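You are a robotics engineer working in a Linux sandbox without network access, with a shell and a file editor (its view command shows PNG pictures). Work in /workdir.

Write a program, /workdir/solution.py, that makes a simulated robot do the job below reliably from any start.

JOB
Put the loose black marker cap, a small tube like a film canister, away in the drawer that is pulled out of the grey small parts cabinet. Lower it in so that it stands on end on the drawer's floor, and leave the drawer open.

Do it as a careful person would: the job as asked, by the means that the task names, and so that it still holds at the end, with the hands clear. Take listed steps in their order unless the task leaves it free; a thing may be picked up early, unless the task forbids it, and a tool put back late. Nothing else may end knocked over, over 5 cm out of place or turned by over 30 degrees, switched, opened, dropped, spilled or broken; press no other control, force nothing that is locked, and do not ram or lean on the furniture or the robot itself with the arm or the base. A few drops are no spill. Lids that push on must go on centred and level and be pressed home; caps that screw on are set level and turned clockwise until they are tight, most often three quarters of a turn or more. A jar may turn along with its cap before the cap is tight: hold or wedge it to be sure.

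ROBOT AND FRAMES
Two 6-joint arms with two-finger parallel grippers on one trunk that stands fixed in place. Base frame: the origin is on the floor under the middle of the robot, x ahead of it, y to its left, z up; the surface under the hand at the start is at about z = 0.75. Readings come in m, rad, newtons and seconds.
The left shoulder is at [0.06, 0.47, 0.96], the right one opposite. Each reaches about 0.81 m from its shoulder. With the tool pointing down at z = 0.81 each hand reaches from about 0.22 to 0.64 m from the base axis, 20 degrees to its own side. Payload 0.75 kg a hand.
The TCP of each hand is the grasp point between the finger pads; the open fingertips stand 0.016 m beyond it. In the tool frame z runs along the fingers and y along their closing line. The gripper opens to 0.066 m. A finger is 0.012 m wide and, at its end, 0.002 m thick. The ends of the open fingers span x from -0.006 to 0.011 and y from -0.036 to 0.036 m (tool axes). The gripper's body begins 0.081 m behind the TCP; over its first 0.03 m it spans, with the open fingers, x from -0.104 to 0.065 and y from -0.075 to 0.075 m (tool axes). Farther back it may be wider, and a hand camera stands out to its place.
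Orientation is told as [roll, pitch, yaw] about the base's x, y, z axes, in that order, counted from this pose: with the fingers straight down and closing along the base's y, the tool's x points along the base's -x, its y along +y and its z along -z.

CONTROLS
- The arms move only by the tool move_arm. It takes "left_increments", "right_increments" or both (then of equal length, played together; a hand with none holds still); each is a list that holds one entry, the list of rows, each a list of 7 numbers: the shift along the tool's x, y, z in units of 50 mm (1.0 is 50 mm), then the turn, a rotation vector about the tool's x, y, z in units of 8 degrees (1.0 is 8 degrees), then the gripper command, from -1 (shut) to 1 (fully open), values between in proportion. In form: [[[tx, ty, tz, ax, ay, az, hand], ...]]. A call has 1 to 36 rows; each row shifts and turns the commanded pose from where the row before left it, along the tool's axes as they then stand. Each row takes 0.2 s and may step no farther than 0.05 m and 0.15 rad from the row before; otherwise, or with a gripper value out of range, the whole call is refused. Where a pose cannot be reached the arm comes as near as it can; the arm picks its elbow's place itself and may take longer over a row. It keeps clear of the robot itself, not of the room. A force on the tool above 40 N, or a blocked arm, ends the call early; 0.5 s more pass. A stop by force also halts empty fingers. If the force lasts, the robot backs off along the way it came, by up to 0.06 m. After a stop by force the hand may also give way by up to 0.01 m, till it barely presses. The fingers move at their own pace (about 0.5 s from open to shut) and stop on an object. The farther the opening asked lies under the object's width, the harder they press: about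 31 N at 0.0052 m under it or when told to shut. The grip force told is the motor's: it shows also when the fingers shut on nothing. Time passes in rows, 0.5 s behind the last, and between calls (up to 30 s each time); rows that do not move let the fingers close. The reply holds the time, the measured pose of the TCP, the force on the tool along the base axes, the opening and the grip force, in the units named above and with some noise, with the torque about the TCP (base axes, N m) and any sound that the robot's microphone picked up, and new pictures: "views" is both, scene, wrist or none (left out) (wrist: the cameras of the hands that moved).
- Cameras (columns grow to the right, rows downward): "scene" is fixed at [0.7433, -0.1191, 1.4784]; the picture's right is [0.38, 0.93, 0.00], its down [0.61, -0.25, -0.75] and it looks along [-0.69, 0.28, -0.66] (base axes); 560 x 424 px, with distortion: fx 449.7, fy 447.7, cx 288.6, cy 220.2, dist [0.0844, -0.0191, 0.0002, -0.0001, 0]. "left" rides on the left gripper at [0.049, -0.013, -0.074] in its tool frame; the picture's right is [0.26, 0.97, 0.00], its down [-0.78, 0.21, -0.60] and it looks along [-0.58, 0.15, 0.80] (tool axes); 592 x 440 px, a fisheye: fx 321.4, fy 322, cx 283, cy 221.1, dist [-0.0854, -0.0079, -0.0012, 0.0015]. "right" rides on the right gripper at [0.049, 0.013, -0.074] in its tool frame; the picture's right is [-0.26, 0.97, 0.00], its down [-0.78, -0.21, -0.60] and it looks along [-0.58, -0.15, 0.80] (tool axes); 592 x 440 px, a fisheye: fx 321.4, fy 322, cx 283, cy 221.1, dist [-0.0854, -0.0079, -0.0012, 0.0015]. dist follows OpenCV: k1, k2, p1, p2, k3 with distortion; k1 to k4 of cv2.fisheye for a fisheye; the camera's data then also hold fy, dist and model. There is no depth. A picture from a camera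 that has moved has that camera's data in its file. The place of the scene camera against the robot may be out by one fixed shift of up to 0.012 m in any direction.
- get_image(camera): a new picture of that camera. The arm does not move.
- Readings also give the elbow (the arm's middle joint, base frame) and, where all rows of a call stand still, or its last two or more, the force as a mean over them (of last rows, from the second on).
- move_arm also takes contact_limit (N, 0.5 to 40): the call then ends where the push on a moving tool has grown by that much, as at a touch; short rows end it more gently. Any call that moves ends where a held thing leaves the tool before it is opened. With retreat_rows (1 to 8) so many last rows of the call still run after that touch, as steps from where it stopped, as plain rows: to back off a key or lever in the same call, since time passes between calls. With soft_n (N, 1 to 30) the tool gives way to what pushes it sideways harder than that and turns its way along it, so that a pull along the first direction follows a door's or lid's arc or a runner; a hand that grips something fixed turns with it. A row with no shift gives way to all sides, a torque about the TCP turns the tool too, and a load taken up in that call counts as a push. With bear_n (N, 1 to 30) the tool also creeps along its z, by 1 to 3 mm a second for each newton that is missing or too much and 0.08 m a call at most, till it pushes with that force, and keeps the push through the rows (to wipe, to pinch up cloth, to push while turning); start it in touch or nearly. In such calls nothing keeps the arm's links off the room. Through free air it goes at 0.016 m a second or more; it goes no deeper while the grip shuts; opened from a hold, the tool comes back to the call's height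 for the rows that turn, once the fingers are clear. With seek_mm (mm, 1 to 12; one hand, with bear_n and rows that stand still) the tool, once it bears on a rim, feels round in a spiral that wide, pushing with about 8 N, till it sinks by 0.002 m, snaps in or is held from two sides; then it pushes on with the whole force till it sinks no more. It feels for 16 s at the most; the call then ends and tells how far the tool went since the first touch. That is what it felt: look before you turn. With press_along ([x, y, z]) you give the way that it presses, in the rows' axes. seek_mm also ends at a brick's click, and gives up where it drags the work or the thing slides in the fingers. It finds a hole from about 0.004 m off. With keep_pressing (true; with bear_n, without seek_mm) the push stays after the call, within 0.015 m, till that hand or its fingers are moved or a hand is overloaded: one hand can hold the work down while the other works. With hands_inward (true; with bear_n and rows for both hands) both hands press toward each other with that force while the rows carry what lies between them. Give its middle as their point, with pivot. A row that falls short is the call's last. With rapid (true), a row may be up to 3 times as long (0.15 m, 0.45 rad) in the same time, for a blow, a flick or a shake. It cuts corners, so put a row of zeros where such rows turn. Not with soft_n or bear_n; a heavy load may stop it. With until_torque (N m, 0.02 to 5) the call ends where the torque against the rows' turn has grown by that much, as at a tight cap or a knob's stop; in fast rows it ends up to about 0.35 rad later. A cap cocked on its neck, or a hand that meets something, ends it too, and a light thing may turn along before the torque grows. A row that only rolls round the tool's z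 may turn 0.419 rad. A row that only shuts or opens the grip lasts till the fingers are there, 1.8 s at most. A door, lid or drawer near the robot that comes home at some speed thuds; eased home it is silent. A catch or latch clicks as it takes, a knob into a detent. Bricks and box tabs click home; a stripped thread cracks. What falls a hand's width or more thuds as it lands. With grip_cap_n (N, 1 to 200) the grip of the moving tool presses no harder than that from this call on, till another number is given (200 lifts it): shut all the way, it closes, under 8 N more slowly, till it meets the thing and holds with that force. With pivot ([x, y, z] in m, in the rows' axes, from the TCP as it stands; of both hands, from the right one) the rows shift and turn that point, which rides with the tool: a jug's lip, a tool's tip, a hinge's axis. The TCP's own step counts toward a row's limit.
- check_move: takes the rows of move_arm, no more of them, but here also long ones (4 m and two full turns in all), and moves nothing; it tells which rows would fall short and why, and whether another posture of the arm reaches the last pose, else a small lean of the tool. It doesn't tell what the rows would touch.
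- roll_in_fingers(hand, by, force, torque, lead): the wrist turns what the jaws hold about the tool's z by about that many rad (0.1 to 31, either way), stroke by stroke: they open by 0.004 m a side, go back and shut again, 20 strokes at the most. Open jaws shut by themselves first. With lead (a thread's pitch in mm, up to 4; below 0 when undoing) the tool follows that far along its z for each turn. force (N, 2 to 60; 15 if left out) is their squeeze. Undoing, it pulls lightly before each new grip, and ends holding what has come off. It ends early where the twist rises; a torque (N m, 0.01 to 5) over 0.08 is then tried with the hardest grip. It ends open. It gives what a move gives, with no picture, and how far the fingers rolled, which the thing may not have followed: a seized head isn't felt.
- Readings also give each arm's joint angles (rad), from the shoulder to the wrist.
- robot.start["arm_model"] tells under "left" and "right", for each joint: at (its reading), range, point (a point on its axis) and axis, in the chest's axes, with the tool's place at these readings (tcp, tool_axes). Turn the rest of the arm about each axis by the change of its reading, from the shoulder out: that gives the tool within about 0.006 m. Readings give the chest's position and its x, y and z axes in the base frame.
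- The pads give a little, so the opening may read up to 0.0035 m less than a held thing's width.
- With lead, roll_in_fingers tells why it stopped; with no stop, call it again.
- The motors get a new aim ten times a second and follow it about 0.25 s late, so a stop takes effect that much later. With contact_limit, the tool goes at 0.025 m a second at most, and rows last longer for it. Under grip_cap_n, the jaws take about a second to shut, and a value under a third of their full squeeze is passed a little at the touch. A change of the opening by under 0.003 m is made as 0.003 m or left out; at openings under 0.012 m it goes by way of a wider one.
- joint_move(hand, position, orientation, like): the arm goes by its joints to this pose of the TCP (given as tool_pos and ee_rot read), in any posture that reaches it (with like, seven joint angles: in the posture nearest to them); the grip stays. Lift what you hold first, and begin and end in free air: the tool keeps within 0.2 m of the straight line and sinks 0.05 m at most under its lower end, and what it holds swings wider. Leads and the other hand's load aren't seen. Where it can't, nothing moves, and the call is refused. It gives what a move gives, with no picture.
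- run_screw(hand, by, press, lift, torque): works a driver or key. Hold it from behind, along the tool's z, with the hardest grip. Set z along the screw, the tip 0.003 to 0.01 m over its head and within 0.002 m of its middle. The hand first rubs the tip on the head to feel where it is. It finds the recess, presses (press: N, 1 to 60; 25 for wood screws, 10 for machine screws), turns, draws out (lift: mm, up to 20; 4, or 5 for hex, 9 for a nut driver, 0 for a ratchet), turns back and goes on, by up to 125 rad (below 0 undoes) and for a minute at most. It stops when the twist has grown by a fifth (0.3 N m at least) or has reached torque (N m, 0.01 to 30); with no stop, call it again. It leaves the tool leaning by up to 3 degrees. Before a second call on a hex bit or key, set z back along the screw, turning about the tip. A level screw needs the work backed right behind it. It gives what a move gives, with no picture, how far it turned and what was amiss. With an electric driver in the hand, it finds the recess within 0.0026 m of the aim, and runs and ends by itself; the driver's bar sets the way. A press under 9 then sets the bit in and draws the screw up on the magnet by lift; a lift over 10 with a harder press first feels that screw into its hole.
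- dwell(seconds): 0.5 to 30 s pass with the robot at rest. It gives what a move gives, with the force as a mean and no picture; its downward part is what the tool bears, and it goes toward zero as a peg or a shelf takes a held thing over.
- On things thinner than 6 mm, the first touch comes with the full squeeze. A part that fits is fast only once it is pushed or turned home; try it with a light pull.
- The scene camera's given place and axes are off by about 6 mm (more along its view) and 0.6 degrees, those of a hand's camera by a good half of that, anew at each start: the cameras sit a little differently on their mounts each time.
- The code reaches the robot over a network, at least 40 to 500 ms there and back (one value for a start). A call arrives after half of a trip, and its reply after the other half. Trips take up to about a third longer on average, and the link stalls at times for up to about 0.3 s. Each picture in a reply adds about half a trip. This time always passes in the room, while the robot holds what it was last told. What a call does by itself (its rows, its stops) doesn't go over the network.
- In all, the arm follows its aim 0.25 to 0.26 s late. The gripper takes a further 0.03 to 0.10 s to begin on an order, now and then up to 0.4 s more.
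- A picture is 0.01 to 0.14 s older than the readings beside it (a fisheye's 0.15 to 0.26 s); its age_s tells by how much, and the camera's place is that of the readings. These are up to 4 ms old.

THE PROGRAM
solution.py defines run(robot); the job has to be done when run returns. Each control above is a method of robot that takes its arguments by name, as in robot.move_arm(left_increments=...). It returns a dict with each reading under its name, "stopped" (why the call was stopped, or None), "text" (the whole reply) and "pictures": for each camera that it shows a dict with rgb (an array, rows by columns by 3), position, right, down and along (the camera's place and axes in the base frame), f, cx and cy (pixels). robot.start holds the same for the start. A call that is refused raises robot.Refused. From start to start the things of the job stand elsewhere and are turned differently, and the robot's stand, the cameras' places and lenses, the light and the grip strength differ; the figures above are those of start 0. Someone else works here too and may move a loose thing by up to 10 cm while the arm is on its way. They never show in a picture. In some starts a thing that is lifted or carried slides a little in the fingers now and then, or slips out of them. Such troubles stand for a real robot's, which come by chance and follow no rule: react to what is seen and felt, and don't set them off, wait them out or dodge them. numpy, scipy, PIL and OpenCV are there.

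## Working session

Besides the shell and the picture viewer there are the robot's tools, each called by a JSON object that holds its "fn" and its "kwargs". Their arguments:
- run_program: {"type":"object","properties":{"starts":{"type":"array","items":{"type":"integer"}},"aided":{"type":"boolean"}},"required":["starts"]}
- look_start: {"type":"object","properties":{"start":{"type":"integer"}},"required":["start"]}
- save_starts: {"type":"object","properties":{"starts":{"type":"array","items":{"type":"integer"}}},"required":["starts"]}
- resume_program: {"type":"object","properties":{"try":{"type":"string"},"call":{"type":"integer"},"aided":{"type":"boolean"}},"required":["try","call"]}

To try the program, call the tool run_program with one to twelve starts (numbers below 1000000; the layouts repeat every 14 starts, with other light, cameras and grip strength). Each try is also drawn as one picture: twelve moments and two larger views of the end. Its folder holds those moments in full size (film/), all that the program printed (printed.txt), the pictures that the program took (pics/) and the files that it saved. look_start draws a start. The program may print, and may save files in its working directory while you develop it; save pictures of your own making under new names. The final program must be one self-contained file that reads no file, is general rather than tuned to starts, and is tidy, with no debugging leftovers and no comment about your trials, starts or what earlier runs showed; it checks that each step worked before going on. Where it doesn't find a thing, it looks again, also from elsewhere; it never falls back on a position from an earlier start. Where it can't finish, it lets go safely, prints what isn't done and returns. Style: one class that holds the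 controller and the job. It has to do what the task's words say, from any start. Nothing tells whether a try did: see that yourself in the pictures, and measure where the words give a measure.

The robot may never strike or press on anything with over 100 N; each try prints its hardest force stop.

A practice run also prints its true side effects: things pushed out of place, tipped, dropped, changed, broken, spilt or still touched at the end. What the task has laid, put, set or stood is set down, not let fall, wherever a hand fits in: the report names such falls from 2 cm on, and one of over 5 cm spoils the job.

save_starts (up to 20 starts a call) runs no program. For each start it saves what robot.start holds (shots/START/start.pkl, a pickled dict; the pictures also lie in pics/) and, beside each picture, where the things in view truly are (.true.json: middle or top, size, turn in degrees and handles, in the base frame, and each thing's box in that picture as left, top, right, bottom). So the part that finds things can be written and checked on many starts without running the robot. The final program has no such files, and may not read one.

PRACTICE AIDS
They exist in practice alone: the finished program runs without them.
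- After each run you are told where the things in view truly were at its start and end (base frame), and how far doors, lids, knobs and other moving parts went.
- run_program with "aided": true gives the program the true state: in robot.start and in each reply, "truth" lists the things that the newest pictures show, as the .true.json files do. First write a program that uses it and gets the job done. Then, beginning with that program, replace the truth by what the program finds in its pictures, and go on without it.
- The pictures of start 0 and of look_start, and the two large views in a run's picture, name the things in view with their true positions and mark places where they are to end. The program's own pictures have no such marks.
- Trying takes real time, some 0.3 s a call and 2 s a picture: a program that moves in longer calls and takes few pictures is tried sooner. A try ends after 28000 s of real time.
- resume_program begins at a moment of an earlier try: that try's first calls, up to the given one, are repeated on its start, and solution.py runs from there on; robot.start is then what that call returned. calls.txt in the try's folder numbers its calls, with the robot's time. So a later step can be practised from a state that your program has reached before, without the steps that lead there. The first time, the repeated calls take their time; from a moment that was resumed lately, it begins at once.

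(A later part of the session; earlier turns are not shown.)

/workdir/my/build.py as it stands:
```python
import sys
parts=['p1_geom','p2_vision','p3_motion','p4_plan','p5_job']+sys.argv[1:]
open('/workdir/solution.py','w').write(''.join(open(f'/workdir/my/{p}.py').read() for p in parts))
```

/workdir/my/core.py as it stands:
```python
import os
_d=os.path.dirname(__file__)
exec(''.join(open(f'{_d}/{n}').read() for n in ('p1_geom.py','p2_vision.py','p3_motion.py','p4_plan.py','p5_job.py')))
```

```bash
cd /workdir && cat my/p2_vision.py
```

```text
class CapStower:
    """The controller of both arms and the job."""

    def __init__(self, robot):
        self.robot = robot
        self.reading = robot.start
        self.arms = {hand: self.make_arm(hand) for hand in HANDS}
        self.bias = {name: np.zeros(6) for name in HANDS + ("scene",)}
        self.mount_error = {hand: None for hand in HANDS}
        self.hand_body = np.concatenate([shell(box, 0.012) for box in HAND_BOXES])
        self.finger = wire(FINGER_HULL, 7)
        self.overviews = []
        self.cabinet = None
        self.surveyor = None
        self.cap = None
        self.holder = None
        self.held = None

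    # ---------------------------------------------------------------- pictures

    def make_view(self, name, picture):
        """A picture with its lens, its camera's place and the channels that the fits use."""
        axes = np.array([picture["right"], picture["down"], picture["along"]], float).T
        camera = np.array(picture["position"], float), Rotation.from_matrix(axes).as_matrix()
        holder = camera if name == "scene" else self.read_pose(name)
        rgb = cv2.GaussianBlur(picture["rgb"].astype(np.float32), (0, 0), 0.8)
        red, green, blue = np.moveaxis(rgb, 2, 0)
        low, high = rgb.min(axis=2), rgb.max(axis=2)
        view = SimpleNamespace(
            name=name, holder=holder, mount=relative(holder, camera), bias=self.bias[name].copy(),
            focal=np.array([picture["f"], picture.get("fy", picture["f"])]),
            centre=np.array([picture["cx"], picture["cy"]]), fisheye=picture.get("model") == "fisheye",
            dist=np.array(picture.get("dist", np.zeros(5)), float),
            whiteness=low, lightness=np.maximum(2 * green - red, high),
            mat=((green > 1.25 * red + 6) & (green > 0.9 * blue)).astype(np.float32),
            pale=((low > 75) & (low > 0.75 * high)).astype(np.float32),
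            coloured=((high > 1.7 * low + 12) & (green < 0.8 * high)).astype(np.float32),
            clear=np.ones(low.shape, np.float32))
        if name in HANDS:
            self.correct_mount(view)
            self.mask_hand(view)
        return view

    def correct_mount(self, view):
        """Find how a hand camera sits on its mount from where it sees the open fingertips."""
        opening = self.reading[f"{view.name}_grip_width"]
        known = self.mount_error[view.name]
        if (known is None or known.quality < 0.9) and opening > 0.06:
            own = SimpleNamespace(**{**vars(view), "holder": view.mount, "mount": IDENTITY, "bias": np.zeros(6)})
            fit = self.fit_outline(own, view.lightness, lambda eye: finger_outline(opening), IDENTITY,
                                   pose_spread=[0] * 6, bias_spread=[0.003] * 3 + [0.005] * 3, search=16)
            if fit.quality > (0.65 if known is None else known.quality):
                known = self.mount_error[view.name] = fit
        if known is not None:
            view.mount = adjusted(view.mount, known.bias)

    def mask_hand(self, view):
        """Rule out the fingers and the black corners of a hand camera's picture."""
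        height, width = view.clear.shape
        hidden = np.zeros((height, width), np.uint8)
        for corners in both_fingers(FINGER_HULL, self.reading[f"{view.name}_grip_width"]):
            pixels = project(view, view.mount, wire(corners, 6))
            cv2.fillConvexPoly(hidden, cv2.convexHull(np.round(pixels).astype(np.int32)), 1)
        rows, columns = np.mgrid[:height, :width]
        hidden[np.hypot(columns - width / 2, rows - height / 2) > 0.49 * width] = 1
        view.clear = 1 - cv2.dilate(hidden, np.ones((5, 5), np.uint8)).astype(np.float32)

    @staticmethod
    def camera_of(view, bias=None):
        return compose(adjusted(view.holder, view.bias if bias is None else bias), view.mount)

    def fit_outline(self, view, image, outline, pose, pose_spread, bias_spread, search):
        """Fit a thing's pose and the camera's bias so that its outline lies on the image's edges.

        The spreads tell how far each of the six numbers may be off, and `search` how many
        pixels the outline may be. The quality is the share of the outline that met an edge.
        """
        spread = np.concatenate([pose_spread, bias_spread, [0.3]])
        free = np.flatnonzero(spread)

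        def state(x):
            return adjusted(pose, x[:6]), view.bias + x[6:12]

        def pixels(x, points):
            thing, bias = state(x)
            return project(view, self.camera_of(view, bias), into_base(thing, points))

        def trace(x):
            thing, bias = state(x)
            samples = outline(into_frame(thing, self.camera_of(view, bias)[0]))
            here = pixels(x, samples[:, 0])
            along, bright = (pixels(x, samples[:, 0] + 1e-4 * samples[:, k]) - here for k in (1, 2))
            normals = unit(along)[:, ::-1] * (1, -1)
            normals *= np.sign((normals * bright).sum(axis=1))[:, None]
            return samples[:, 0], here, normals

        def solve(x, points, edges, normals, scale):
            def misses(x):
                return ((pixels(x, points) - edges) * normals).sum(axis=1) + x[12]
            for _ in range(3):
                miss = misses(x)
                slopes = np.stack([(misses(x + 1e-3 * spread * np.eye(13)[k]) - miss) / 1e-3 for k in free], axis=1)
                weighted = slopes.T / (1 + (miss / scale) ** 2) / scale ** 2
                step = np.linalg.solve(weighted @ slopes + np.eye(len(free)),
                                       weighted @ miss + x[free] / spread[free])
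                x = x.copy()
                x[free] -= step * spread[free]
            return x

        x = np.zeros(13)
        points, here, normals = trace(x)
        if search:
            shift = self.best_shift(view, image, here, normals, search)
            x = solve(x, points, here + shift, normals, 3.0)
        size = np.ptp(here, axis=0).max()
        for reach in (8, 6, 4, 3, 2, 2, 1.5):
            reach = min(reach, max(2, size / 6))
            points, here, normals = trace(x)
            seen = sample(view.clear, here) > 0.99
            offsets, found = self.find_edges(image, here, normals, reach)
            found &= seen
            if found.sum() < 8:
                break
            edges = here + offsets[:, None] * normals
            x = solve(x, points[found], edges[found], normals[found], max(0.6, reach / 3))
        points, here, normals = trace(x)
        seen = sample(view.clear, here) > 0.99
        offsets, found = self.find_edges(image, here, normals, 3)
        met = seen & found & (np.abs(offsets - x[12]) < 1.0)
        thing, bias = state(x)
        return SimpleNamespace(pose=thing, bias=bias, met=int(met.sum()), quality=met.sum() / max(seen.sum(), 20),
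                               strain=np.linalg.norm(x[free] / spread[free]), pixels=here, seen=seen, hits=met)

    @staticmethod
    def best_shift(view, image, pixels, normals, search):
        """The shift in the picture that lays an outline best on edges of the right sense."""
        smooth = cv2.GaussianBlur(np.log(image + 20), (0, 0), 2.0)
        slope_y, slope_x = (slope * view.clear for slope in np.gradient(smooth))
        steps = np.arange(-search, search + 1, 2.0)
        shifts = np.stack(np.meshgrid(steps, steps), axis=-1).reshape(-1, 2)
        tried = pixels + shifts[:, None]
        slopes = sample(slope_x, tried) * normals[:, 0] + sample(slope_y, tried) * normals[:, 1]
        scores = np.clip(slopes, -0.02, 0.08).sum(axis=1) * (1 - 0.1 * np.linalg.norm(shifts, axis=1) / search)
        return shifts[scores.argmax()]

    @staticmethod
    def find_edges(image, pixels, normals, reach):
        """How far along each normal the image brightens most steeply, and whether it clearly does."""
        steps = np.arange(-reach - 1, reach + 1.1, 0.25)
        line = pixels[:, None] + steps[:, None] * normals[:, None]
        aside = (normals[:, ::-1] * (1, -1))[:, None]
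        profile = sum(sample(image, line + k * aside, np.nan) for k in (-1, 0, 1)) / 3
        rise = np.nan_to_num(profile[:, 8:] - profile[:, :-8])
        best = rise.argmax(axis=1)
        rows = np.arange(len(best))
        found = (rise[rows, best] > 4 + 0.04 * profile[rows, best]) & (best > 0) & (best < rise.shape[1] - 1)
        return steps[4:-4][best], found

    # ---------------------------------------------------------------- finding things

    @staticmethod
    def bias_spread(view, share=1.0):
        """How far a camera's pose may be off, but for a level shift, which goes to the thing's place."""
        spread = [0, 0, 0.012] + [0.012] * 3 if view.name == "scene" else [0, 0, 0.006] + [0.04] * 3
        return share * np.array(spread)

    def search_cabinet(self, view):
        """Look for the cabinet with its open drawer anywhere in one view; the best fit or None."""
        cell, half = 0.006, 0.27
        xs, ys = np.meshgrid(np.arange(-0.1, 1.05, cell), np.arange(-0.9, 0.9, cell), indexing="ij")

        def paleness(height):
            pixels = project(view, self.camera_of(view), np.stack([xs, ys, 0 * xs + TABLE + height], axis=-1))
            return sample(view.clear * (1.5 * view.pale - 0.5 - 0.5 * view.mat), pixels)

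        top = paleness(CABINET_HEIGHT)
        solid = np.min([paleness(h) for h in np.linspace(DRAWER_UNDERSIDE + 0.004, DRAWER_RIM - 0.004, 3)], axis=0)
        grid = np.stack(np.meshgrid(*[np.arange(-half, half + cell / 2, cell)] * 2, [0], indexing="ij"), axis=-1)[:, :, 0]
        candidates = []
        for side, yaw in itertools.product((1, -1), np.radians(np.arange(-90, 91, 7.5))):
            x, y, _ = np.moveaxis(grid @ turn(Z * yaw), -1, 0)
            beyond_drawer = np.maximum(-DRAWER_OUT - x, np.abs(y) - DRAWER_HALF_WIDTH)
            beyond_body = np.max([-x, -CABINET_NEAR_SIDE - side * y, side * y - CABINET_FAR_SIDE], axis=0)
            drawer, around = (beyond_drawer < 0) & (x < 0), (np.abs(beyond_drawer - 0.02) < 0.016) & (x < -0.03)
            body, beside = (beyond_body < 0) & (x < 0.12), (np.abs(beyond_body - 0.02) < 0.016) & (x < 0.12) & (x > 0)
            score = sum(cv2.filter2D(evidence, -1, weight * (inside / inside.sum() - outside / outside.sum()),
                                     borderType=cv2.BORDER_CONSTANT)
                        for evidence, inside, outside, weight in ((solid, drawer, around, 1), (top, body, beside, 0.5)))
            at = np.unravel_index(score.argmax(), score.shape)
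            candidates.append((score[at], side, (np.array([xs[at], ys[at], TABLE]), turn(Z * yaw))))
        candidates.sort(key=lambda candidate: -candidate[0])
        fits = [self.fit_cabinet(view, pose, side, [0.03, 0.03, 0, 0, 0, 0.15], 1.0, 10)
                for score, side, pose in candidates[:4] if score > 1.0]
        return max(filter(None, fits), key=lambda fit: fit.met * fit.quality, default=None)

    def fit_cabinet(self, view, pose, side, spread, bias_share, search):
        fit = self.fit_outline(view, view.whiteness, lambda eye: cabinet_outline(eye, side), pose,
                               spread, self.bias_spread(view, bias_share), search)
        fit.side = side
        return fit if fit.quality > 0.6 and fit.met > 45 else None

    def search_cap(self, view):
        """Fits of the cap to every dark spot of its size on the mat or in the drawer, best first."""
        camera = self.camera_of(view)
        span = int(np.clip(1.4 * CAP_LENGTH * view.focal[0] / (camera[0][2] - TABLE), 21, 121)) | 1
        ground = cv2.morphologyEx(view.lightness, cv2.MORPH_CLOSE, np.ones((span, span), np.uint8))
        dark = (view.lightness < 0.6 * ground) & (view.mat + view.coloured < 0.5) | (view.lightness < 0.4 * ground)
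        dark = cv2.morphologyEx((dark & (view.clear > 0)).astype(np.uint8), cv2.MORPH_OPEN, np.ones((3, 3), np.uint8))
        count, _, stats, middles = cv2.connectedComponentsWithStats(dark)
        fits = []
        for area, middle in zip(stats[1:, cv2.CC_STAT_AREA], middles[1:]):
            floor = self.floor_seen_at(view, middle)
            point = point_at_height(view, camera, middle, floor + CAP_RADIUS)
            if point is None or not (0.1 < point[0] < 0.95 and abs(point[1]) < 0.85):
                continue
            side_on = 2 * CAP_RADIUS * CAP_LENGTH * (view.focal[0] / np.linalg.norm(point - camera[0])) ** 2
            if not 0.15 < area / side_on < 2.5:
                continue
            guesses = [(point_at_height(view, camera, middle, floor + CAP_LENGTH / 2), np.eye(3))]
            guesses += [(point, turn(Z * heading) @ turn(Y * np.pi / 2)) for heading in np.arange(4) * np.pi / 4]
            fits += [self.fit_cap(view, guess, 6) for guess in guesses]
        return sorted(filter(None, fits), key=lambda fit: -fit.score)

    def floor_seen_at(self, view, pixel):
        """The height of the drawer's floor if a pixel looks into the drawer, else the table's."""
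        point = point_at_height(view, self.camera_of(view), pixel, TABLE + DRAWER_RIM)
        if point is not None and self.over_drawer(point, 0.01):
            around = pixel + 25 * unit(np.array(list(itertools.product((-1, 0, 1), repeat=2)), float))
            if sample(view.mat, around).mean() < 0.3:
                return TABLE + DRAWER_FLOOR
        return TABLE

    def over_drawer(self, point, margin=0.0):
        if self.cabinet is None:
            return False
        x, y, _ = into_frame(self.cabinet.pose, point)
        return -DRAWER_OUT - margin < x < margin and abs(y) < DRAWER_HALF_WIDTH + margin

    def fit_cap(self, view, pose, search):
        """Fit the cap as it stands or lies near a pose; None if the picture does not bear that out."""
        standing = abs(pose[1][2, 2]) > 0.7
        spread = [0.02, 0.02, 0, 0 if standing else 0.5, 0, 0]
        fit = self.fit_outline(view, view.lightness, cap_outline, pose, spread, self.bias_spread(view, 0.5), search)
        middle = fit.pixels.mean(axis=0)
        outside = fit.pixels + unit(fit.pixels - middle) * (3 + 0.3 * np.ptp(fit.pixels, axis=0).min())
        outside = outside[sample(view.clear, outside) > 0.99]
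        if fit.quality < 0.7 or len(outside) < 15:
            return None
        inside = sample(view.lightness, middle + 0.5 * (fit.pixels - middle))
        around = sample(view.lightness, outside)
        if self.over_drawer(fit.pose[0]) and fit.pose[0][2] > TABLE + DRAWER_FLOOR:
            ground = sample(view.mat, outside) < 0.5
        else:
            ground = sample(np.maximum(view.mat, view.pale), outside) > 0.5
            ground &= sample(view.mat, outside).mean() > 0.5
        if np.mean(ground & (around > 1.3 * np.median(inside))) < 0.75 or np.median(inside) > 0.6 * np.median(around):
            return None
        fit.standing, fit.camera = standing, view.name
        fit.score = fit.quality - 0.02 * fit.strain
        return fit

    def fit_held_cap(self, view):
        """The cap's pose in the fingers, also after it has slid or swung there; None if it is not made out."""
        own = SimpleNamespace(**{**vars(view), "holder": IDENTITY, "bias": np.zeros(6)})
        best = None
        for slide, swing in itertools.product((0, 0.006, 0.012, -0.006), (0, 0.3, -0.3, 0.6, -0.6)):
            guess = PAD + turn(Y * swing) @ (self.held[0] + Z * slide - PAD), turn(Y * swing) @ self.held[1]
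            fit = self.fit_outline(own, view.lightness, cap_outline, guess,
                                   [0.004, 0.0007, 0.005, 0.02, 0.1, 0], [0] * 6, 0)
            if best is None or fit.met > best.met:
                best = fit
            if best.quality > 0.85:
                break
        return best if best.quality > 0.6 else None
```

```bash
cd /workdir && cat my/p3_motion.py my/p4_plan.py
```

```text
    # ---------------------------------------------------------------- arms

    def make_arm(self, hand):
        """An arm's chain of joints in the base frame, and what is known of its state."""
        model = self.reading["arm_model"][hand]
        chest = np.array(self.reading["chest position"], float), np.array(self.reading["chest axes"], float).T
        used = [k for k, axis in enumerate(model["axis"]) if np.any(axis)]
        tool = np.array(model["tcp"], float), Rotation.from_matrix(np.transpose(model["tool_axes"])).as_matrix()
        return SimpleNamespace(
            used=used, zero=np.array(model["at"])[used], limits=np.array(model["range"])[used],
            points=into_base(chest, np.array(model["point"])[used]),
            axes=unit(np.array(model["axis"])[used] @ chest[1].T), tool=compose(chest, tool),
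            command=None, opening=FULL_OPENING,
            sag=np.array([0, -0.0195, -0.008, 0, 0, 0]), drag=np.array([0.0035, 0.018, 0.008, 0.003, 0.005, 0.004]))

    def forward(self, hand, joints):
        """The tool's pose at some joint angles, with the joints' points and axes."""
        arm = self.arms[hand]
        link, points, axes = IDENTITY, [], []
        for point, axis, angle in zip(arm.points, arm.axes, joints - arm.zero):
            points.append(into_base(link, point))
            axes.append(link[1] @ axis)
            rotation = turn(axis * angle)
            link = compose(link, (point - rotation @ point, rotation))
        return compose(link, arm.tool), np.array(points), np.array(axes)

    def inverse(self, hand, pose, near):
        """The joint angles near some others that give a pose, or None."""
        joints = np.array(near, float)
        for _ in range(30):
            tool, points, axes = self.forward(hand, joints)
            miss = np.concatenate([pose[0] - tool[0], turn_vector(pose[1] @ tool[1].T)])
            if np.abs(miss).max() < 1e-5:
                return joints
            jacobian = np.hstack([np.cross(axes, tool[0] - points), axes]).T
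            step = np.linalg.solve(jacobian.T @ jacobian + 1e-6 * np.eye(6), jacobian.T @ miss)
            joints += step * min(1, 0.4 / np.abs(step).max())
        return None

    def read_pose(self, hand):
        rotation = Rotation.from_euler("xyz", self.reading[f"{hand}_ee_rot"]).as_matrix()
        return np.array(self.reading[f"{hand}_tool_pos"], float), rotation @ FINGERS_DOWN

    def true_pose(self, hand):
        return adjusted(self.read_pose(hand), self.bias[hand])

    def read_joints(self, hand):
        rough = np.array(self.reading[f"{hand}_joint angles"])[self.arms[hand].used]
        fine = self.inverse(hand, self.read_pose(hand), rough)
        return rough if fine is None else fine

    def reset_command(self, hand):
        """Make the commanded pose a known one, about where the hand is."""
        arm = self.arms[hand]
        position, rotation = self.forward(hand, self.read_joints(hand) + arm.sag)[0]
        angles = Rotation.from_matrix(rotation @ FINGERS_DOWN).as_euler("xyz")
        self.reading = self.robot.joint_move(hand=hand, position=position.tolist(), orientation=angles.tolist(),
                                             like=self.reading[f"{hand}_joint angles"])
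        arm.command = position, rotation

    def send(self, hand, aims, openings=None):
        """Command a row for each set of joint angles."""
        arm = self.arms[hand]
        if arm.command is None:
            self.reset_command(hand)
        rows = []
        for joints, opening in zip(aims, itertools.repeat(arm.opening) if openings is None else openings):
            start, goal = arm.command, self.forward(hand, joints)[0]
            shift, rotation = relative(start, goal)
            vector = turn_vector(rotation)
            count = int(max(np.linalg.norm(shift) / 0.048, np.linalg.norm(vector) / 0.14)) + 1
            for k in range(count):
                rows.append([*(shift @ turn(vector * k / count) / count / 0.05).tolist(),
                             *(np.degrees(vector) / count / 8).tolist(), float(2 * opening / FULL_OPENING - 1)])
            arm.command, arm.opening = goal, opening
        for first in range(0, len(rows), 36):
            self.reading = self.robot.move_arm(**{f"{hand}_increments": [rows[first:first + 36]]})
            if self.reading["stopped"]:
                arm.command = self.read_pose(hand)
                raise RuntimeError(f"the {hand} arm was stopped: {self.reading['stopped']}")

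    def follow(self, hand, joints_at, seconds, pressing=False):
        """Follow a path of joint angles, leading each joint by as much as it trails.

        The last row takes the lead away again, so that the arm rests without creeping.
        """
        arm = self.arms[hand]
        shares = np.linspace(0, 1, int(seconds / 0.2) + 2)
        shares = shares ** 2 * (3 - 2 * shares)
        path = np.array([joints_at(share) for share in shares])
        ways = np.clip(np.diff(path, axis=0) / np.diff(shares)[:, None] / 0.003, -1, 1)
        aims = list(path[1:] + arm.sag + ways * arm.drag)
        self.send(hand, aims + [aims[-1], aims[-1], path[-1] + arm.sag])
        if not pressing:
            short = np.clip(path[-1] - self.read_joints(hand), -0.015, 0.015)
            arm.sag += 0.35 * short * np.abs(ways[-1])
            arm.drag = np.maximum(arm.drag + 0.1 * short * ways[-1], 0.001)

    def move(self, hand, goal, speed=0.06, pressing=False):
        """Go straight to a true pose."""
        start, goal = self.read_pose(hand), adjusted(goal, -self.bias[hand])
        shift, vector = goal[0] - start[0], turn_vector(start[1].T @ goal[1])
        near = self.read_joints(hand)

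        def joints_at(share):
            joints = self.inverse(hand, (start[0] + share * shift, start[1] @ turn(share * vector)), near)
            if joints is None:
                raise RuntimeError(f"the {hand} arm cannot go straight to its goal")
            return joints

        self.follow(hand, joints_at, max(np.linalg.norm(shift) / speed, np.linalg.norm(vector) / 0.3), pressing)

    def settle(self, hand, goal, tolerance=0.002, speed=0.06):
        """Go straight to a true pose and correct what the friction has left over."""
        for _ in range(3):
            self.move(hand, goal, speed)
            if np.linalg.norm(self.true_pose(hand)[0] - goal[0]) < tolerance:
                break

    def set_fingers(self, hand, opening):
        """Open or shut the fingers gently; an opening of 0 grips firmly."""
        arm = self.arms[hand]
        now = self.reading[f"{hand}_grip_width"]
        openings = [*np.linspace(now, opening, int(abs(opening - now) / 0.006) + 2)[1:], opening, opening]
        self.send(hand, [self.read_joints(hand) + arm.sag] * len(openings), np.clip(openings, 0, FULL_OPENING))

    def look(self, name):
        self.reading = {**self.reading, **self.robot.get_image(camera=name)}
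        return self.make_view(name, self.reading["pictures"][name])

    # ---------------------------------------------------------------- planning

    def posture(self, hand, pose):
        """Joint angles that reach a true pose with ease, or None."""
        arm = self.arms[hand]
        pose = adjusted(pose, -self.bias[hand])
        outward = backed_off(pose, HAND_LENGTH)[0] - arm.points[SHOULDER]
        if np.linalg.norm(outward) > WRIST_REACH or np.linalg.norm(outward[:2]) < 0.15:
            return None
        waist = np.arctan2(outward[1], outward[0]) * arm.axes[0, 2]
        joints = self.inverse(hand, pose, [waist, 0.4, 1.3, 0, 1.3, 0])
        if joints is None or np.any(joints < arm.limits[:, 0] + 0.1) or np.any(joints > arm.limits[:, 1] - 0.1):
            return None
        if joints[ELBOW] < LEAST_ELBOW_BEND or joints[WRIST] < 0.3 or abs(joints[FOREARM_ROLL]) > 1.8:
            return None
        return joints

    def clearance(self, hand, joints, opening, held=None):
        """The least gap between the cabinet, the table or the robot's stand and the hand or forearm."""
        tool, joint_points, _ = self.forward(hand, joints)
        tool = adjusted(tool, self.bias[hand])
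        tips = both_fingers(self.finger, opening)
        if held is not None:
            tips += [into_base(held, ring(CAP_RADIUS) + Z * height) for height in (-CAP_LENGTH / 2, CAP_LENGTH / 2)]
        forearm = np.linspace(joint_points[ELBOW], joint_points[WRIST], 12) - Z * 0.035
        body = np.concatenate([into_base(tool, self.hand_body), forearm])
        points = np.concatenate([into_base(tool, np.concatenate(tips)), body])
        gaps = [body[:, 2].min() - TABLE, np.maximum(points[:, 0] - 0.17, points[:, 2] - TABLE - 0.05).min()]
        if self.cabinet is not None:
            local = into_frame(self.cabinet.pose, points)
            for low, high in cabinet_obstacles(self.cabinet.side):
                gaps.append(np.linalg.norm(local - np.clip(local, low, high), axis=1).min())
        return min(gaps)

    def shares_seen(self, points, channel):
        """For each overview, a channel's value where it shows the points, and NaN where it does not."""
        shares = []
        for view in self.overviews:
            pixels = project(view, self.camera_of(view), points)
            shares.append(np.where(sample(view.clear, pixels) > 0.99, sample(getattr(view, channel), pixels), np.nan))
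        return np.array(shares)

    def crowding(self, pose):
        """How much of the room that the hand needs at a pose every overview shows taken by a crate."""
        points = into_base(pose, self.hand_body[::12] * (1.25, 1.25, 1))
        coloured = self.shares_seen(points[points[:, 2] < TABLE + 0.25], "coloured")
        return np.sum((np.nansum(coloured, axis=0) > 0.5) & ~np.any(coloured < 0.5, axis=0)) / len(points)

    def on_open_mat(self, spot):
        """Whether the mat is seen all round a spot, well inside the table's edge."""
        points = spot + np.concatenate([ring(0.025, 6), ring(0.05, 10)])
        return np.all(np.any(self.shares_seen(points, "mat") > 0.5, axis=0))

    def effort(self, hand, poses, opening, held=None):
        """How awkward some poses are for an arm; infinite if one is out of reach or not clear."""
        postures = []
        for pose in poses:
            postures.append(self.posture(hand, pose))
            if postures[-1] is None:
                return np.inf
        gap = min(self.clearance(hand, joints, opening, held) for joints in postures)
        if gap < LEAST_CLEARANCE:
            return np.inf
        stretch = max(0, 1.2 - min(joints[ELBOW] for joints in postures))
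        lean = np.arccos(np.clip(-poses[0][1][2, 2], -1, 1))
        return (6 * stretch ** 2 + 2 * lean ** 2 + 0.5 * postures[0][FOREARM_ROLL] ** 2
                + 0.1 * postures[0][WRIST_ROLL] ** 2 + (0.012 / gap) ** 2 + 40 * self.crowding(poses[0]))

    def yaws(self, hand, point, widest):
        """Yaws for the hand at a point, to either side of the way the arm points there."""
        outward = point - self.arms[hand].points[SHOULDER]
        return np.arctan2(outward[1], outward[0]) + np.radians(np.arange(-widest, widest + 1, 20))

    def plan_place(self, hand, held, spots, standing, widest=80):
        """The easiest way to set a held cap down on one of some spots, or None."""
        opening = 2 * CAP_RADIUS + RELEASE_GAP + (CAP_LENGTH - 2 * CAP_RADIUS) * abs(held[1][1, 2])
        best = None
        for spot in spots:
            rise = self.rise_from(spot)
            for yaw in self.yaws(hand, spot, widest):
                pose = resting_pose(held, spot, yaw, standing)
                effort = self.effort(hand, [pose, raised(pose, rise), raised(pose, rise / 2)], opening, held)
                if effort < (np.inf if best is None else best.effort):
                    best = SimpleNamespace(effort=effort, spot=spot, yaw=yaw, standing=standing, rise=rise,
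                                           opening=min(opening, FULL_OPENING))
        return best

    @staticmethod
    def rise_from(spot):
        """How far the cap is held over a spot before it is lowered: in the drawer, clear of the rim."""
        return DRAWER_RIM - DRAWER_FLOOR + 0.02 if spot[2] > TABLE + DRAWER_FLOOR / 2 else 0.025

    def plan_into_drawer(self, hand, held):
        if abs(held[1][2, 2]) < np.cos(np.radians(25)):
            return None
        offsets = np.vstack([np.zeros(3), ring(0.01, 4)]) + [-DRAWER_OUT / 2, 0, DRAWER_FLOOR]
        return self.plan_place(hand, held, into_base(self.cabinet.pose, offsets), True)

    def grasps(self, hand, cap):
        """Ways to take the cap, easiest first; each holds the tool's pose in the cap's frame."""
        centre, in_drawer = cap.pose[0], cap.pose[0][2] > TABLE + DRAWER_FLOOR
        if cap.standing:
            rotations = [hand_rotation(yaw, np.radians(lean)) for yaw in self.yaws(hand, centre, 80)
                         for lean in (0, 5, 10, 15, 20, 30, 40, 50)]
        else:
            heading = np.arctan2(cap.pose[1][1, 2], cap.pose[1][0, 2])
            rotations = [hand_rotation(heading + way * np.pi, np.radians(lean)) for way in (0, 1)
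                         for lean in (-48, -42, -30, -15, 0, 15, 30, 42, 48)]
            rotations += [hand_rotation(heading + way * np.pi, np.radians(lean)) for way in (-0.5, 0.5)
                          for lean in (-20, -10, 0, 10, 20, 35)]
        found = []
        for rotation in rotations:
            pose = centre - rotation @ PAD, rotation
            endwise = abs(rotation[:, 1] @ cap.pose[1][:, 2]) > 0.7
            opening = 2 * CAP_RADIUS + RELEASE_GAP if in_drawer and not endwise else FULL_OPENING
            effort = self.effort(hand, [pose, backed_off(pose, APPROACH), backed_off(pose, APPROACH / 2),
                                        raised(pose, 0.025)], opening)
            if effort < np.inf:
                found.append(SimpleNamespace(hand=hand, effort=effort + endwise, opening=opening,
                                             grip=relative(cap.pose, pose), held=relative(pose, cap.pose)))
        return sorted(found, key=lambda grasp: grasp.effort)

    def plan_direct_grasp(self, cap, drawer_efforts):
        """The easiest grasp from which the same arm can stand the cap in the drawer, or None."""
        best = None
        for hand in HANDS if cap.standing else ():
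            for grasp in self.grasps(hand, cap):
                key = hand, round(grasp.held[1][2, 2], 4)
                if key not in drawer_efforts:
                    place = self.plan_into_drawer(hand, grasp.held)
                    drawer_efforts[key] = np.inf if place is None else place.effort
                grasp.effort += drawer_efforts[key]
                if grasp.effort < (np.inf if best is None else best.effort):
                    best = grasp
        return best

    def plan_grasp(self, cap):
        """A grasp that leads into the drawer or else to a better place on the mat; None if there is none."""
        direct = self.plan_direct_grasp(cap, {})
        if direct is not None:
            direct.direct = True
            return direct
        grasps = [grasp for hand in HANDS for grasp in self.grasps(hand, cap)]
        for grasp in grasps:
            grasp.direct = False
            grasp.effort += 0 if self.can_stand(grasp.held) else 10
        return min(grasps, key=lambda grasp: grasp.effort, default=None)

    @staticmethod
    def can_stand(held):
        """Whether the hand keeps off the table when a cap held like this is stood on it."""
        return abs(held[1][2, 2]) > np.cos(np.radians(56))

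    def plan_onto_mat(self, hand):
        """Where to set the held cap down on the mat so that it is easy to go on from there, or None."""
        standing = self.can_stand(self.held)
        here = self.true_pose(hand)[0]
        drawer_efforts, plans = {}, []
        for x, y in itertools.product(np.arange(0.29, 0.5, 0.04), np.arange(-0.28, 0.29, 0.04)):
            spot = np.array([x, y, TABLE])
            if self.over_drawer(spot, 0.05) or not self.on_open_mat(spot):
                continue
            plan = self.plan_place(hand, self.held, [spot], standing, widest=120)
            if plan is not None:
                plan.effort += 2 * np.linalg.norm((spot - here)[:2])
                plans.append(plan)
        for plan in plans:
            cap = SimpleNamespace(pose=(plan.spot + Z * CAP_LENGTH / 2, np.eye(3)), standing=True)
            onward = self.plan_direct_grasp(cap, drawer_efforts) if standing else None
            plan.effort += 20 if onward is None else onward.effort
        return min(plans, key=lambda plan: plan.effort, default=None)

    def plan_look(self, hand, point, distance):
        """A pose from which a hand's camera looks steeply down on a point, or None."""
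        options = []
        for lean, yaw, extra in itertools.product((0, 10, 20, 35, 50), self.yaws(hand, point, 60), (0, 0.06)):
            rotation = hand_rotation(yaw, np.radians(lean))
            pose = point - rotation @ (np.array([-0.15, 0, 1]) * (distance + extra)), rotation
            joints = self.posture(hand, pose)
            if joints is not None and self.clearance(hand, joints, FULL_OPENING) > 0.03:
                options.append((self.effort(hand, [pose], FULL_OPENING) + 0.02 * lean + 10 * extra, pose))
        return min(options, key=lambda option: option[0], default=(None, None))[1]

    def posture_above(self, hand, pose, height):
        """Joint angles for a pose lifted to a height, drawn toward the shoulder as far as needed."""
        inward = unit((self.arms[hand].points[SHOULDER] - pose[0]) * (1, 1, 0))
        pose = raised(pose, max(0, height - pose[0][2]))
        postures = (self.posture(hand, (pose[0] + inward * pull, pose[1])) for pull in np.arange(0, 0.25, 0.015))
        return next((joints for joints in postures if joints is not None), None)

    def travel(self, hand, goal):
        """Go to a true pose through free air, by the lowest route that is clear."""
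        start, last = self.true_pose(hand), self.posture(hand, goal)
        if last is None:
            raise RuntimeError(f"the {hand} arm cannot reach its goal")
        first = self.read_joints(hand)
        opening, held = self.reading[f"{hand}_grip_width"], self.held if hand == self.holder else None
        needed = min(0.015, *(self.clearance(hand, joints, opening, held) - 0.003 for joints in (first, last)))
        far = np.linalg.norm((goal[0] - start[0])[:2]) > 0.15
        heights = [max(start[0][2], goal[0][2]), TABLE + 0.23, TABLE + 0.33]
        routes = [] if far and held is None else [[]]
        for height in heights[2 if far and held is None else 0:]:
            routes.append([self.posture_above(hand, pose, height) for pose in (start, goal)])
            routes.append([self.posture(hand, backed_off(start, APPROACH))] + routes[-1])
        for route in routes:
            stops = [first] + [joints for joints in route if joints is not None] + [last]
            legs = [(a, b) for a, b in zip(stops, stops[1:]) if np.abs(b - a).max() > 1e-3]
            if all(self.clearance(hand, joints, opening, held) >= max(needed, 0.002) for a, b in legs
                   for joints in np.linspace(a, b, int(np.abs(b - a).max() / 0.02) + 2)[1:]):
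                break
        else:
            raise RuntimeError(f"there is no clear route for the {hand} hand")
        for _, end in legs:
            begin = self.read_joints(hand)
            seconds = np.max(np.abs(end - begin) / (0.3, 0.3, 0.3, 0.5, 0.5, 0.6))
            self.follow(hand, lambda share: begin + share * (end - begin), seconds)
            self.check_grip(hand)
```

```bash
cd /workdir && cat my/p5_job.py my/dev.py my/t_plan.py my/t_cab.py
```

```text
    # ---------------------------------------------------------------- the job

    def park(self, hand):
        """Raise a hand to its own side, out of the other's way."""
        place = np.array([0.3, 0.85 * self.arms[hand].points[SHOULDER][1], TABLE + 0.36])
        if np.linalg.norm(self.true_pose(hand)[0] - place) > 0.05:
            self.travel(hand, (place, FINGERS_DOWN))
        if hand != self.holder and self.arms[hand].opening < FULL_OPENING:
            self.set_fingers(hand, FULL_OPENING)

    def take_turn(self, hand):
        """Give one arm the room to work in."""
        self.park(HANDS[1 - HANDS.index(hand)])

    def views_around(self):
        """Yield pictures: first from where the cameras are, then from lookouts over the table."""
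        yield [self.look(name) for name in ("scene",) + HANDS]
        for x, y, lean in ((0.28, 0.1, 0), (0.36, 0.15, 15), (0.22, 0.1, -15), (0.28, 0.3, 0), (0.3, 0.0, 15)):
            for hand, side in zip(HANDS, (1, -1)):
                for yaw in (0, -0.6 * side):
                    pose = np.array([x, side * y, TABLE + 0.31]), hand_rotation(yaw, np.radians(lean))
                    if self.posture(hand, pose) is not None:
                        self.take_turn(hand)
                        self.travel(hand, pose)
                        yield [self.look(hand), self.look("scene")]
                        break

    def find_cabinet(self):
        for views in self.views_around():
            self.overviews += views
            fits = [(self.search_cabinet(view), view) for view in views]
            fits = [(fit, view) for fit, view in fits if fit is not None and fit.quality > 0.68 and fit.met > 85]
            if fits:
                self.cabinet, view = max(fits, key=lambda pair: pair[0].met * pair[0].quality)
                self.bias[view.name] = view.bias = self.cabinet.bias
                return
        raise RuntimeError("the open drawer was not found")

    def survey_drawer(self, hand):
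        """Measure the drawer from close by with a hand's own camera."""
        self.take_turn(hand)
        for distance, offset in ((0.15, 0), (0.2, 0.03), (0.22, -0.03)):
            middle = into_base(self.cabinet.pose, [-DRAWER_OUT / 2 - 0.02, offset, DRAWER_RIM])
            pose = self.plan_look(hand, middle, distance)
            if pose is None:
                continue
            self.travel(hand, pose)
            view = self.look(hand)
            if self.track_cabinet(view, 0.02, 1.0):
                self.surveyor = hand
                return
            fit = self.search_cabinet(view)
            if fit is not None and fit.quality > 0.75:
                self.cabinet = fit
        raise RuntimeError(f"the {hand} camera did not make out the drawer")

    def track_cabinet(self, view, spread, bias_share):
        """Bring the cabinet's place and the hand's bias up to date from a view, if it bears them out."""
        fit = self.fit_cabinet(view, self.cabinet.pose, self.cabinet.side, [spread, spread, 0, 0, 0, 0.02],
                               bias_share, 36)
        if fit is None or fit.quality < 0.7 or fit.strain > 6:
            return False
        self.cabinet, self.bias[view.name] = fit, fit.bias
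        return True

    def find_cap(self):
        for views in self.views_around():
            fits = [fit for view in views for fit in self.search_cap(view)[:1] if fit.quality > 0.85]
            if fits:
                return max(fits, key=lambda fit: fit.score + 0.001 * np.ptp(fit.pixels, axis=0).max())
        raise RuntimeError("the cap was not found")

    def inspect_cap(self, hand, point):
        """Look down on the cap from close by; None if it is not in sight there."""
        self.take_turn(hand)
        pose = self.plan_look(hand, point, 0.14)
        if pose is None:
            return None
        self.travel(hand, pose)
        if self.arms[hand].opening < FULL_OPENING:
            self.set_fingers(hand, FULL_OPENING)
        fits = self.search_cap(self.look(hand))
        if not fits:
            return None
        self.bias[hand] = fits[0].bias
        return fits[0]

    def nearest_hand(self, point):
        return min(HANDS, key=lambda hand: np.linalg.norm(point - self.arms[hand].points[SHOULDER]))

    def is_stowed(self, cap):
        return cap.standing and self.over_drawer(cap.pose[0]) and cap.pose[0][2] > TABLE + DRAWER_FLOOR

    def fetch(self):
        """Find the cap and pick it up, unless it already stands in the drawer; True if it does."""
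        cap, self.cap = self.cap or self.find_cap(), None
        for _ in range(4):
            if self.is_stowed(cap) and cap.camera in HANDS and np.ptp(cap.pixels, axis=0).max() > 20:
                return True
            grasp = None if self.is_stowed(cap) else self.plan_grasp(cap)
            hand = self.nearest_hand(cap.pose[0]) if grasp is None else grasp.hand
            if grasp is not None and grasp.direct and self.surveyor != hand:
                self.survey_drawer(hand)
            seen = self.inspect_cap(hand, cap.pose[0])
            if seen is None:
                if grasp is None:
                    raise RuntimeError("the cap is out of reach")
                cap = self.find_cap()
                continue
            cap = seen
            grasp = None if self.is_stowed(cap) else self.plan_grasp(cap)
            if grasp is not None and grasp.hand == hand:
                self.pick(cap, grasp)
                return False
        raise RuntimeError("no way to take the cap was found")

    def pick(self, cap, grasp):
        """Close in on the cap, looking at each step, then grip it and lift it."""
        hand = grasp.hand
        self.travel(hand, backed_off(compose(cap.pose, grasp.grip), APPROACH))
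        if grasp.opening < FULL_OPENING:
            self.set_fingers(hand, grasp.opening)
        for distance in (0.05, 0.025, 0, 0, 0, 0):
            view = self.look(hand)
            fit = self.fit_cap(view, cap.pose, 30)
            if fit is None or np.linalg.norm(fit.pose[0] - cap.pose[0]) > 0.02:
                self.move(hand, backed_off(compose(cap.pose, grasp.grip), APPROACH))
                raise RuntimeError("the cap is no longer where it was")
            cap, self.bias[hand] = fit, fit.bias
            miss = into_frame(self.true_pose(hand), cap.pose[0]) - PAD
            if np.all(np.abs(miss) < (0.0015, 0.002, 0.002)):
                break
            self.settle(hand, backed_off(compose(cap.pose, grasp.grip), distance), 0.003 if distance else 0.0015)
        self.set_fingers(hand, 0)
        centre, axes = relative(self.true_pose(hand), cap.pose)
        self.holder, self.held = hand, (centre * (1, 0, 1), self.squared(axes[:, 2]))
        self.check_grip(hand)
        self.move(hand, raised(self.true_pose(hand), self.rise_from(cap.pose[0])), 0.04)
        self.check_held(hand)

    @staticmethod
    def squared(axis):
        """The axes of a cap in the tool's frame once the fingers have squared it, from its axis before."""
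        if abs(axis[1]) > 0.7:
            return turn(X * np.pi / 2)
        axis = unit(axis * (1, 0, 1))
        return np.stack([np.cross(Y, axis), Y, axis], axis=1)

    def check_grip(self, hand):
        """Raise an error if a hand that should hold the cap has shut on nothing."""
        if hand == self.holder and self.reading[f"{hand}_grip_width"] < CAP_RADIUS:
            self.holder = self.held = None
            raise RuntimeError("the cap is not in the fingers")

    def check_held(self, hand):
        """Look at how the cap sits in the fingers now, and return the view."""
        view = self.look(hand)
        self.check_grip(hand)
        fit = self.fit_held_cap(view)
        if fit is not None:
            self.held = fit.pose
        return view

    def deliver(self):
        """Set the held cap down: in the drawer if this arm can, else on the mat."""
        hand = self.holder
        plan = self.plan_into_drawer(hand, self.held) or self.plan_onto_mat(hand)
        if plan is None:
            raise RuntimeError("there is no place to set the cap down")
        self.put_down(hand, plan)
        self.cap = self.inspect_cap(hand, plan.spot + Z * CAP_LENGTH / 2)

    def put_down(self, hand, plan):
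        """Carry the cap over a planned spot, lower it till it rests there, let go and draw back."""
        in_drawer = plan.spot[2] > TABLE + DRAWER_FLOOR / 2
        spot_in_cabinet = into_frame(self.cabinet.pose, plan.spot)

        def over_spot(height):
            spot = into_base(self.cabinet.pose, spot_in_cabinet) if in_drawer else plan.spot
            return raised(resting_pose(self.held, spot, plan.yaw, plan.standing), height)

        self.travel(hand, over_spot(plan.rise))
        view = self.check_held(hand)
        if in_drawer and not self.track_cabinet(view, 0.006, 0.4):
            self.survey_drawer(hand)
            self.travel(hand, over_spot(plan.rise))
        self.settle(hand, over_spot(plan.rise), 0.003)
        for height in (0.04, 0.01) if in_drawer else (0.01,):
            self.settle(hand, over_spot(height), 0.003, 0.04)
            self.check_held(hand)
        self.touch_down(hand, over_spot(0))
        self.set_fingers(hand, plan.opening)
        self.holder = self.held = None
        self.move(hand, raised(self.true_pose(hand), max(plan.rise, 0.05)), 0.04)

    def touch_down(self, hand, resting):
        """Lower the hand in short steps till the cap's footing holds it up."""
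        held_up = 0
        for _ in range(14):
            before = self.true_pose(hand)[0][2]
            self.move(hand, raised(resting, before - 0.004 - resting[0][2]), 0.015, pressing=True)
            self.check_grip(hand)
            height = self.true_pose(hand)[0][2]
            held_up = held_up + 1 if before - height < 0.001 else 0
            if held_up == 2:
                return
        raise RuntimeError("the cap did not come to rest")

    def back_off(self):
        """After a step has failed, bring low hands up into free air, opening those that are empty."""
        for hand in HANDS:
            pose = self.true_pose(hand)
            in_drawer = self.over_drawer(pose[0]) and pose[0][2] > TABLE + DRAWER_FLOOR
            if hand != self.holder and self.arms[hand].opening == 0:
                self.set_fingers(hand, 2 * CAP_RADIUS + RELEASE_GAP)
            rise = (TABLE + DRAWER_RIM + 0.05 if in_drawer else TABLE + 0.08) - pose[0][2]
            if rise > 0.01:
                self.move(hand, raised(pose, rise), 0.04)

    def run(self):
        done, trouble = False, None
        for _ in range(16):
            try:
                if trouble is not None:
                    trouble = None
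                    self.back_off()
                if self.cabinet is None:
                    self.find_cabinet()
                if self.surveyor is None:
                    self.survey_drawer(self.nearest_hand(self.cabinet.pose[0]))
                if self.holder is not None:
                    self.deliver()
                elif self.fetch():
                    done = True
                    break
            except (RuntimeError, self.robot.Refused) as error:
                trouble = error
                print(f"Trying again: {error}")
        for hand in HANDS:
            self.park(hand)
        print("The cap stands in the open drawer." if done else f"Not done: {trouble}")


def run(robot):
    CapStower(robot).run()


# ---- dev hooks
import pickle, time, functools, traceback, zlib
np.set_printoptions(precision=4, suppress=True, linewidth=200)
LOG = []
def _truth(self):
    for t in self.reading.get('truth', []) or []:
        if t['name'] == 'marker cap': return f" TRUE {t['centre']} tilt {t['tilt']}"
    return ''
def _f(v, k=1e3): return '[' + ' '.join(f'{x*k:.1f}' for x in v) + ']'
def _wrap(name, after=None, before=False):
    f = getattr(CapStower, name)
    def g(self, *a, **k):
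        if before: print(f"{self.reading['time']:.0f} > {name}", *[x for x in a if isinstance(x, str)])
        t = time.process_time(); r = f(self, *a, **k)
        if after:
            s = after(self, r, *a, **k)
            if s: print(f"{self.reading['time']:.0f}   {name}: {s} ({time.process_time()-t:.1f}s)")
        return r
    setattr(CapStower, name, g)
def _fit(r): return 'None' if r is None else f"q{r.quality:.2f} n{r.met} s{r.strain:.1f} at{_f(r.pose[0])} rot{_f(turn_vector(r.pose[1]),57.3)} dz{r.bias[2]*1e3:.1f} tw{_f(r.bias[3:],57.3)}"
def _look(self, v, name):
    rd = {k: x for k, x in self.reading.items() if k not in ('pictures', 'text')}
    pic = dict(self.reading['pictures'][name]); pic['rgb'] = cv2.imencode('.png', pic['rgb'])[1]
    LOG.append(('look', name, rd, pic, dict(bias={k: b.copy() for k, b in self.bias.items()}, mount={h: m and SimpleNamespace(bias=m.bias, quality=m.quality) for h, m in self.mount_error.items()}, cabinet=self.cabinet, held=self.held, holder=self.holder)))
    return f"#{sum(l[0]=='look' for l in LOG)-1} {name}" + (f" w{self.reading[name+'_grip_width']}" if name in HANDS else '') + _truth(self)
_wrap('look', _look)
_follow = CapStower.follow
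def follow(self, hand, joints_at, seconds, pressing=False):
    arm = self.arms[hand]; sag, drag, q0 = arm.sag.copy(), arm.drag.copy(), self.read_joints(hand)
    _follow(self, hand, joints_at, seconds, pressing)
    q, g = self.read_joints(hand), joints_at(1.0)
    LOG.append(('move', hand, q0, joints_at(.97), g, q, sag, drag, seconds, pressing))
    print(f"{self.reading['time']:.0f}     {'press' if pressing else 'move'} {hand} at{_f(self.true_pose(hand)[0])} err{_f(self.forward(hand,q)[0][0]-self.forward(hand,g)[0][0])} q{_f(q,1)} F{self.reading[hand+'_ft_force']} w{self.reading[hand+'_grip_width']}" + (' SOUND ' + str([l for l in self.reading['text'].split(chr(10)) if 'hear' in l or 'sound' in l]) if 'hear' in self.reading['text'] or 'sound' in self.reading['text'] else ''))
CapStower.follow = follow
_wrap('search_cabinet', lambda s, r, v: v.name + ' ' + _fit(r))
_wrap('track_cabinet', lambda s, r, *a: f"{r} " + _fit(s.cabinet))
_wrap('search_cap', lambda s, r, v: v.name + ' ' + (f"{'S' if r[0].standing else 'L'} " + _fit(r[0]) + ' others ' + ' '.join(f"{'S' if k.standing else 'L'}{k.score:.2f}" for k in r[1:4]) if r else 'none'))
_wrap('fit_cap', lambda s, r, v, p, search: _fit(r) + ('' if r is None else ' miss' + _f(into_frame(adjusted(s.read_pose(v.name), r.bias), r.pose[0]) - PAD)) if search > 10 else '')
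_wrap('fit_held_cap', lambda s, r, v: 'None' if r is None else f"q{r.quality:.2f} n{r.met} s{r.strain:.1f} c{_f(r.pose[0])} axis{_f(r.pose[1][:,2],57.3)} world{_f(compose(s.true_pose(v.name), r.pose)[0])} {_f(compose(s.true_pose(v.name), r.pose)[1][:,2],57.3)}")
_wrap('plan_grasp', lambda s, r, c: 'None' if r is None else f"{r.hand} e{r.effort:.2f} direct {r.direct} toolz{_f(compose(c.pose, r.grip)[1][:,2],1e2)} x{_f(compose(c.pose, r.grip)[1][:,0],1e2)}")
_wrap('plan_onto_mat', lambda s, r, h: 'None' if r is None else f"e{r.effort:.2f} {r.spot} yaw {np.degrees(r.yaw):.0f} standing {r.standing}")
_wrap('put_down', lambda s, r, h, p: f"e{p.effort:.2f} {p.spot} yaw {np.degrees(p.yaw):.0f} standing {p.standing}", True)
_wrap('touch_down', lambda s, r, h, p: f"ended {(s.true_pose(h)[0][2]-p[0][2])*1e3:.1f} mm over expected" + _truth(s))
_wrap('set_fingers', lambda s, r, h, o: f"{h} {o:.3f} -> {s.reading[h+'_grip_width']} {s.reading[h+'_finger_force']}N at{_f(s.true_pose(h)[0])}" + _truth(s))
for n in ('pick', 'survey_drawer', 'inspect_cap', 'find_cap', 'back_off'): _wrap(n, None, True)
def run(robot):
    S = CapStower(robot)
    try:
        if 'scenario' in globals(): scenario(S)
        S.run()
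    except Exception: traceback.print_exc(file=__import__('sys').stdout)
    finally:
        pickle.dump(({k: v for k, v in robot.start.items() if k != 'pictures'}, LOG), open('log.pkl', 'wb'))
import sys,time; sys.path.insert(0,'my')
from core import *; from cam import load,truth
np.set_printoptions(precision=3,suppress=True,linewidth=200)
def setup(s):
    st=load(s); S=CapStower(SimpleNamespace(start=st)); T={}
    for c in('scene','left','right'): T.update(truth(s,c))
    ce=T['upper right parts drawer']['centre']; org=np.array([ce[0]+.039,ce[1],.75]); cap=np.array(T['marker cap']['centre'])
    S.overviews=[S.make_view(c,st['pictures'][c]) for c in('scene','left','right')]
    S.cabinet=SimpleNamespace(pose=(org,np.eye(3)),side=1)
    return S,cap
def desc(R): return f'lean{np.degrees(np.arccos(-R[2,2])):.0f} yaw{np.degrees(np.arctan2(-R[0,1],R[1,1])):.0f}'
if __name__=='__main__':
  for s in eval(sys.argv[1]):
    S,c=setup(s); cap=SimpleNamespace(pose=(c,np.eye(3)),standing=True); t=time.time(); o=f'{s:2} '
    for _ in range(3):
        g=S.plan_grasp(cap)
        if g is None: o+='NONE'; break
        o+=f'{g.hand} e{g.effort:.1f} {desc(compose(cap.pose,g.grip)[1])} '; S.held=g.held
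        p=S.plan_into_drawer(g.hand,g.held) or S.plan_onto_mat(g.hand)
        if p is None: o+='NOPLACE'; break
        P=resting_pose(g.held,p.spot,p.yaw,True); q=S.posture(g.hand,P)
        o+=f'-> {p.spot} {desc(P[1])} clr{S.clearance(g.hand,q,p.opening,g.held)*1e3:.0f} | '
        if g.direct: break
        cap=SimpleNamespace(pose=(p.spot+Z*.023,np.eye(3)),standing=True)
    print(o,f'{time.time()-t:.1f}s')
import sys,time; sys.path.insert(0,'my')
from core import *; from cam import load,truth; from montage import mont
np.set_printoptions(precision=1,suppress=True,linewidth=200)
ims=[]
for s in eval(sys.argv[1]):
    st=load(s); S=CapStower(SimpleNamespace(start=st)); T={}
    for c in('scene','left','right'): T.update(truth(s,c))
    ce=T['upper right parts drawer']['centre']; org=np.array([ce[0]+.039,ce[1],.75]); cap=np.array(T['marker cap']['centre'])
    for c in('scene','left','right'):
        t=time.time(); v=S.make_view(c,st['pictures'][c]); f=S.search_cabinet(v); t1=time.time()-t
        o=f'{s:2} {c:5} '
        m=S.mount_error.get(c)
        o+=(f'm{m.quality:.2f} {m.bias[:3]*1e3}'.ljust(24) if m else ' '*24)
        if f: o+=f'cab q{f.quality:.2f} n{f.met:3} s{f.strain:.1f} side{f.side:2} err{(f.pose[0]-org)[:2]*1e3} yaw{np.degrees(turn_vector(f.pose[1])[2]):.1f}'.ljust(62)
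        else: o+=' '*62
        t=time.time(); cs=S.search_cap(v)
        o+=' | '+' '.join(f'{"S" if k.standing else "L"}{k.quality:.2f}/{k.strain:.1f}@{np.linalg.norm((k.pose[0]-cap)[:2])*1e3:.0f}' for k in cs[:3])
        print(o,f'{t1:.1f}s {time.time()-t:.1f}s')
```

```bash
cd /workdir && python3 my/build.py dev && python3 -c "import ast;ast.parse(open('solution.py').read())" && nproc
```

```text
2
```

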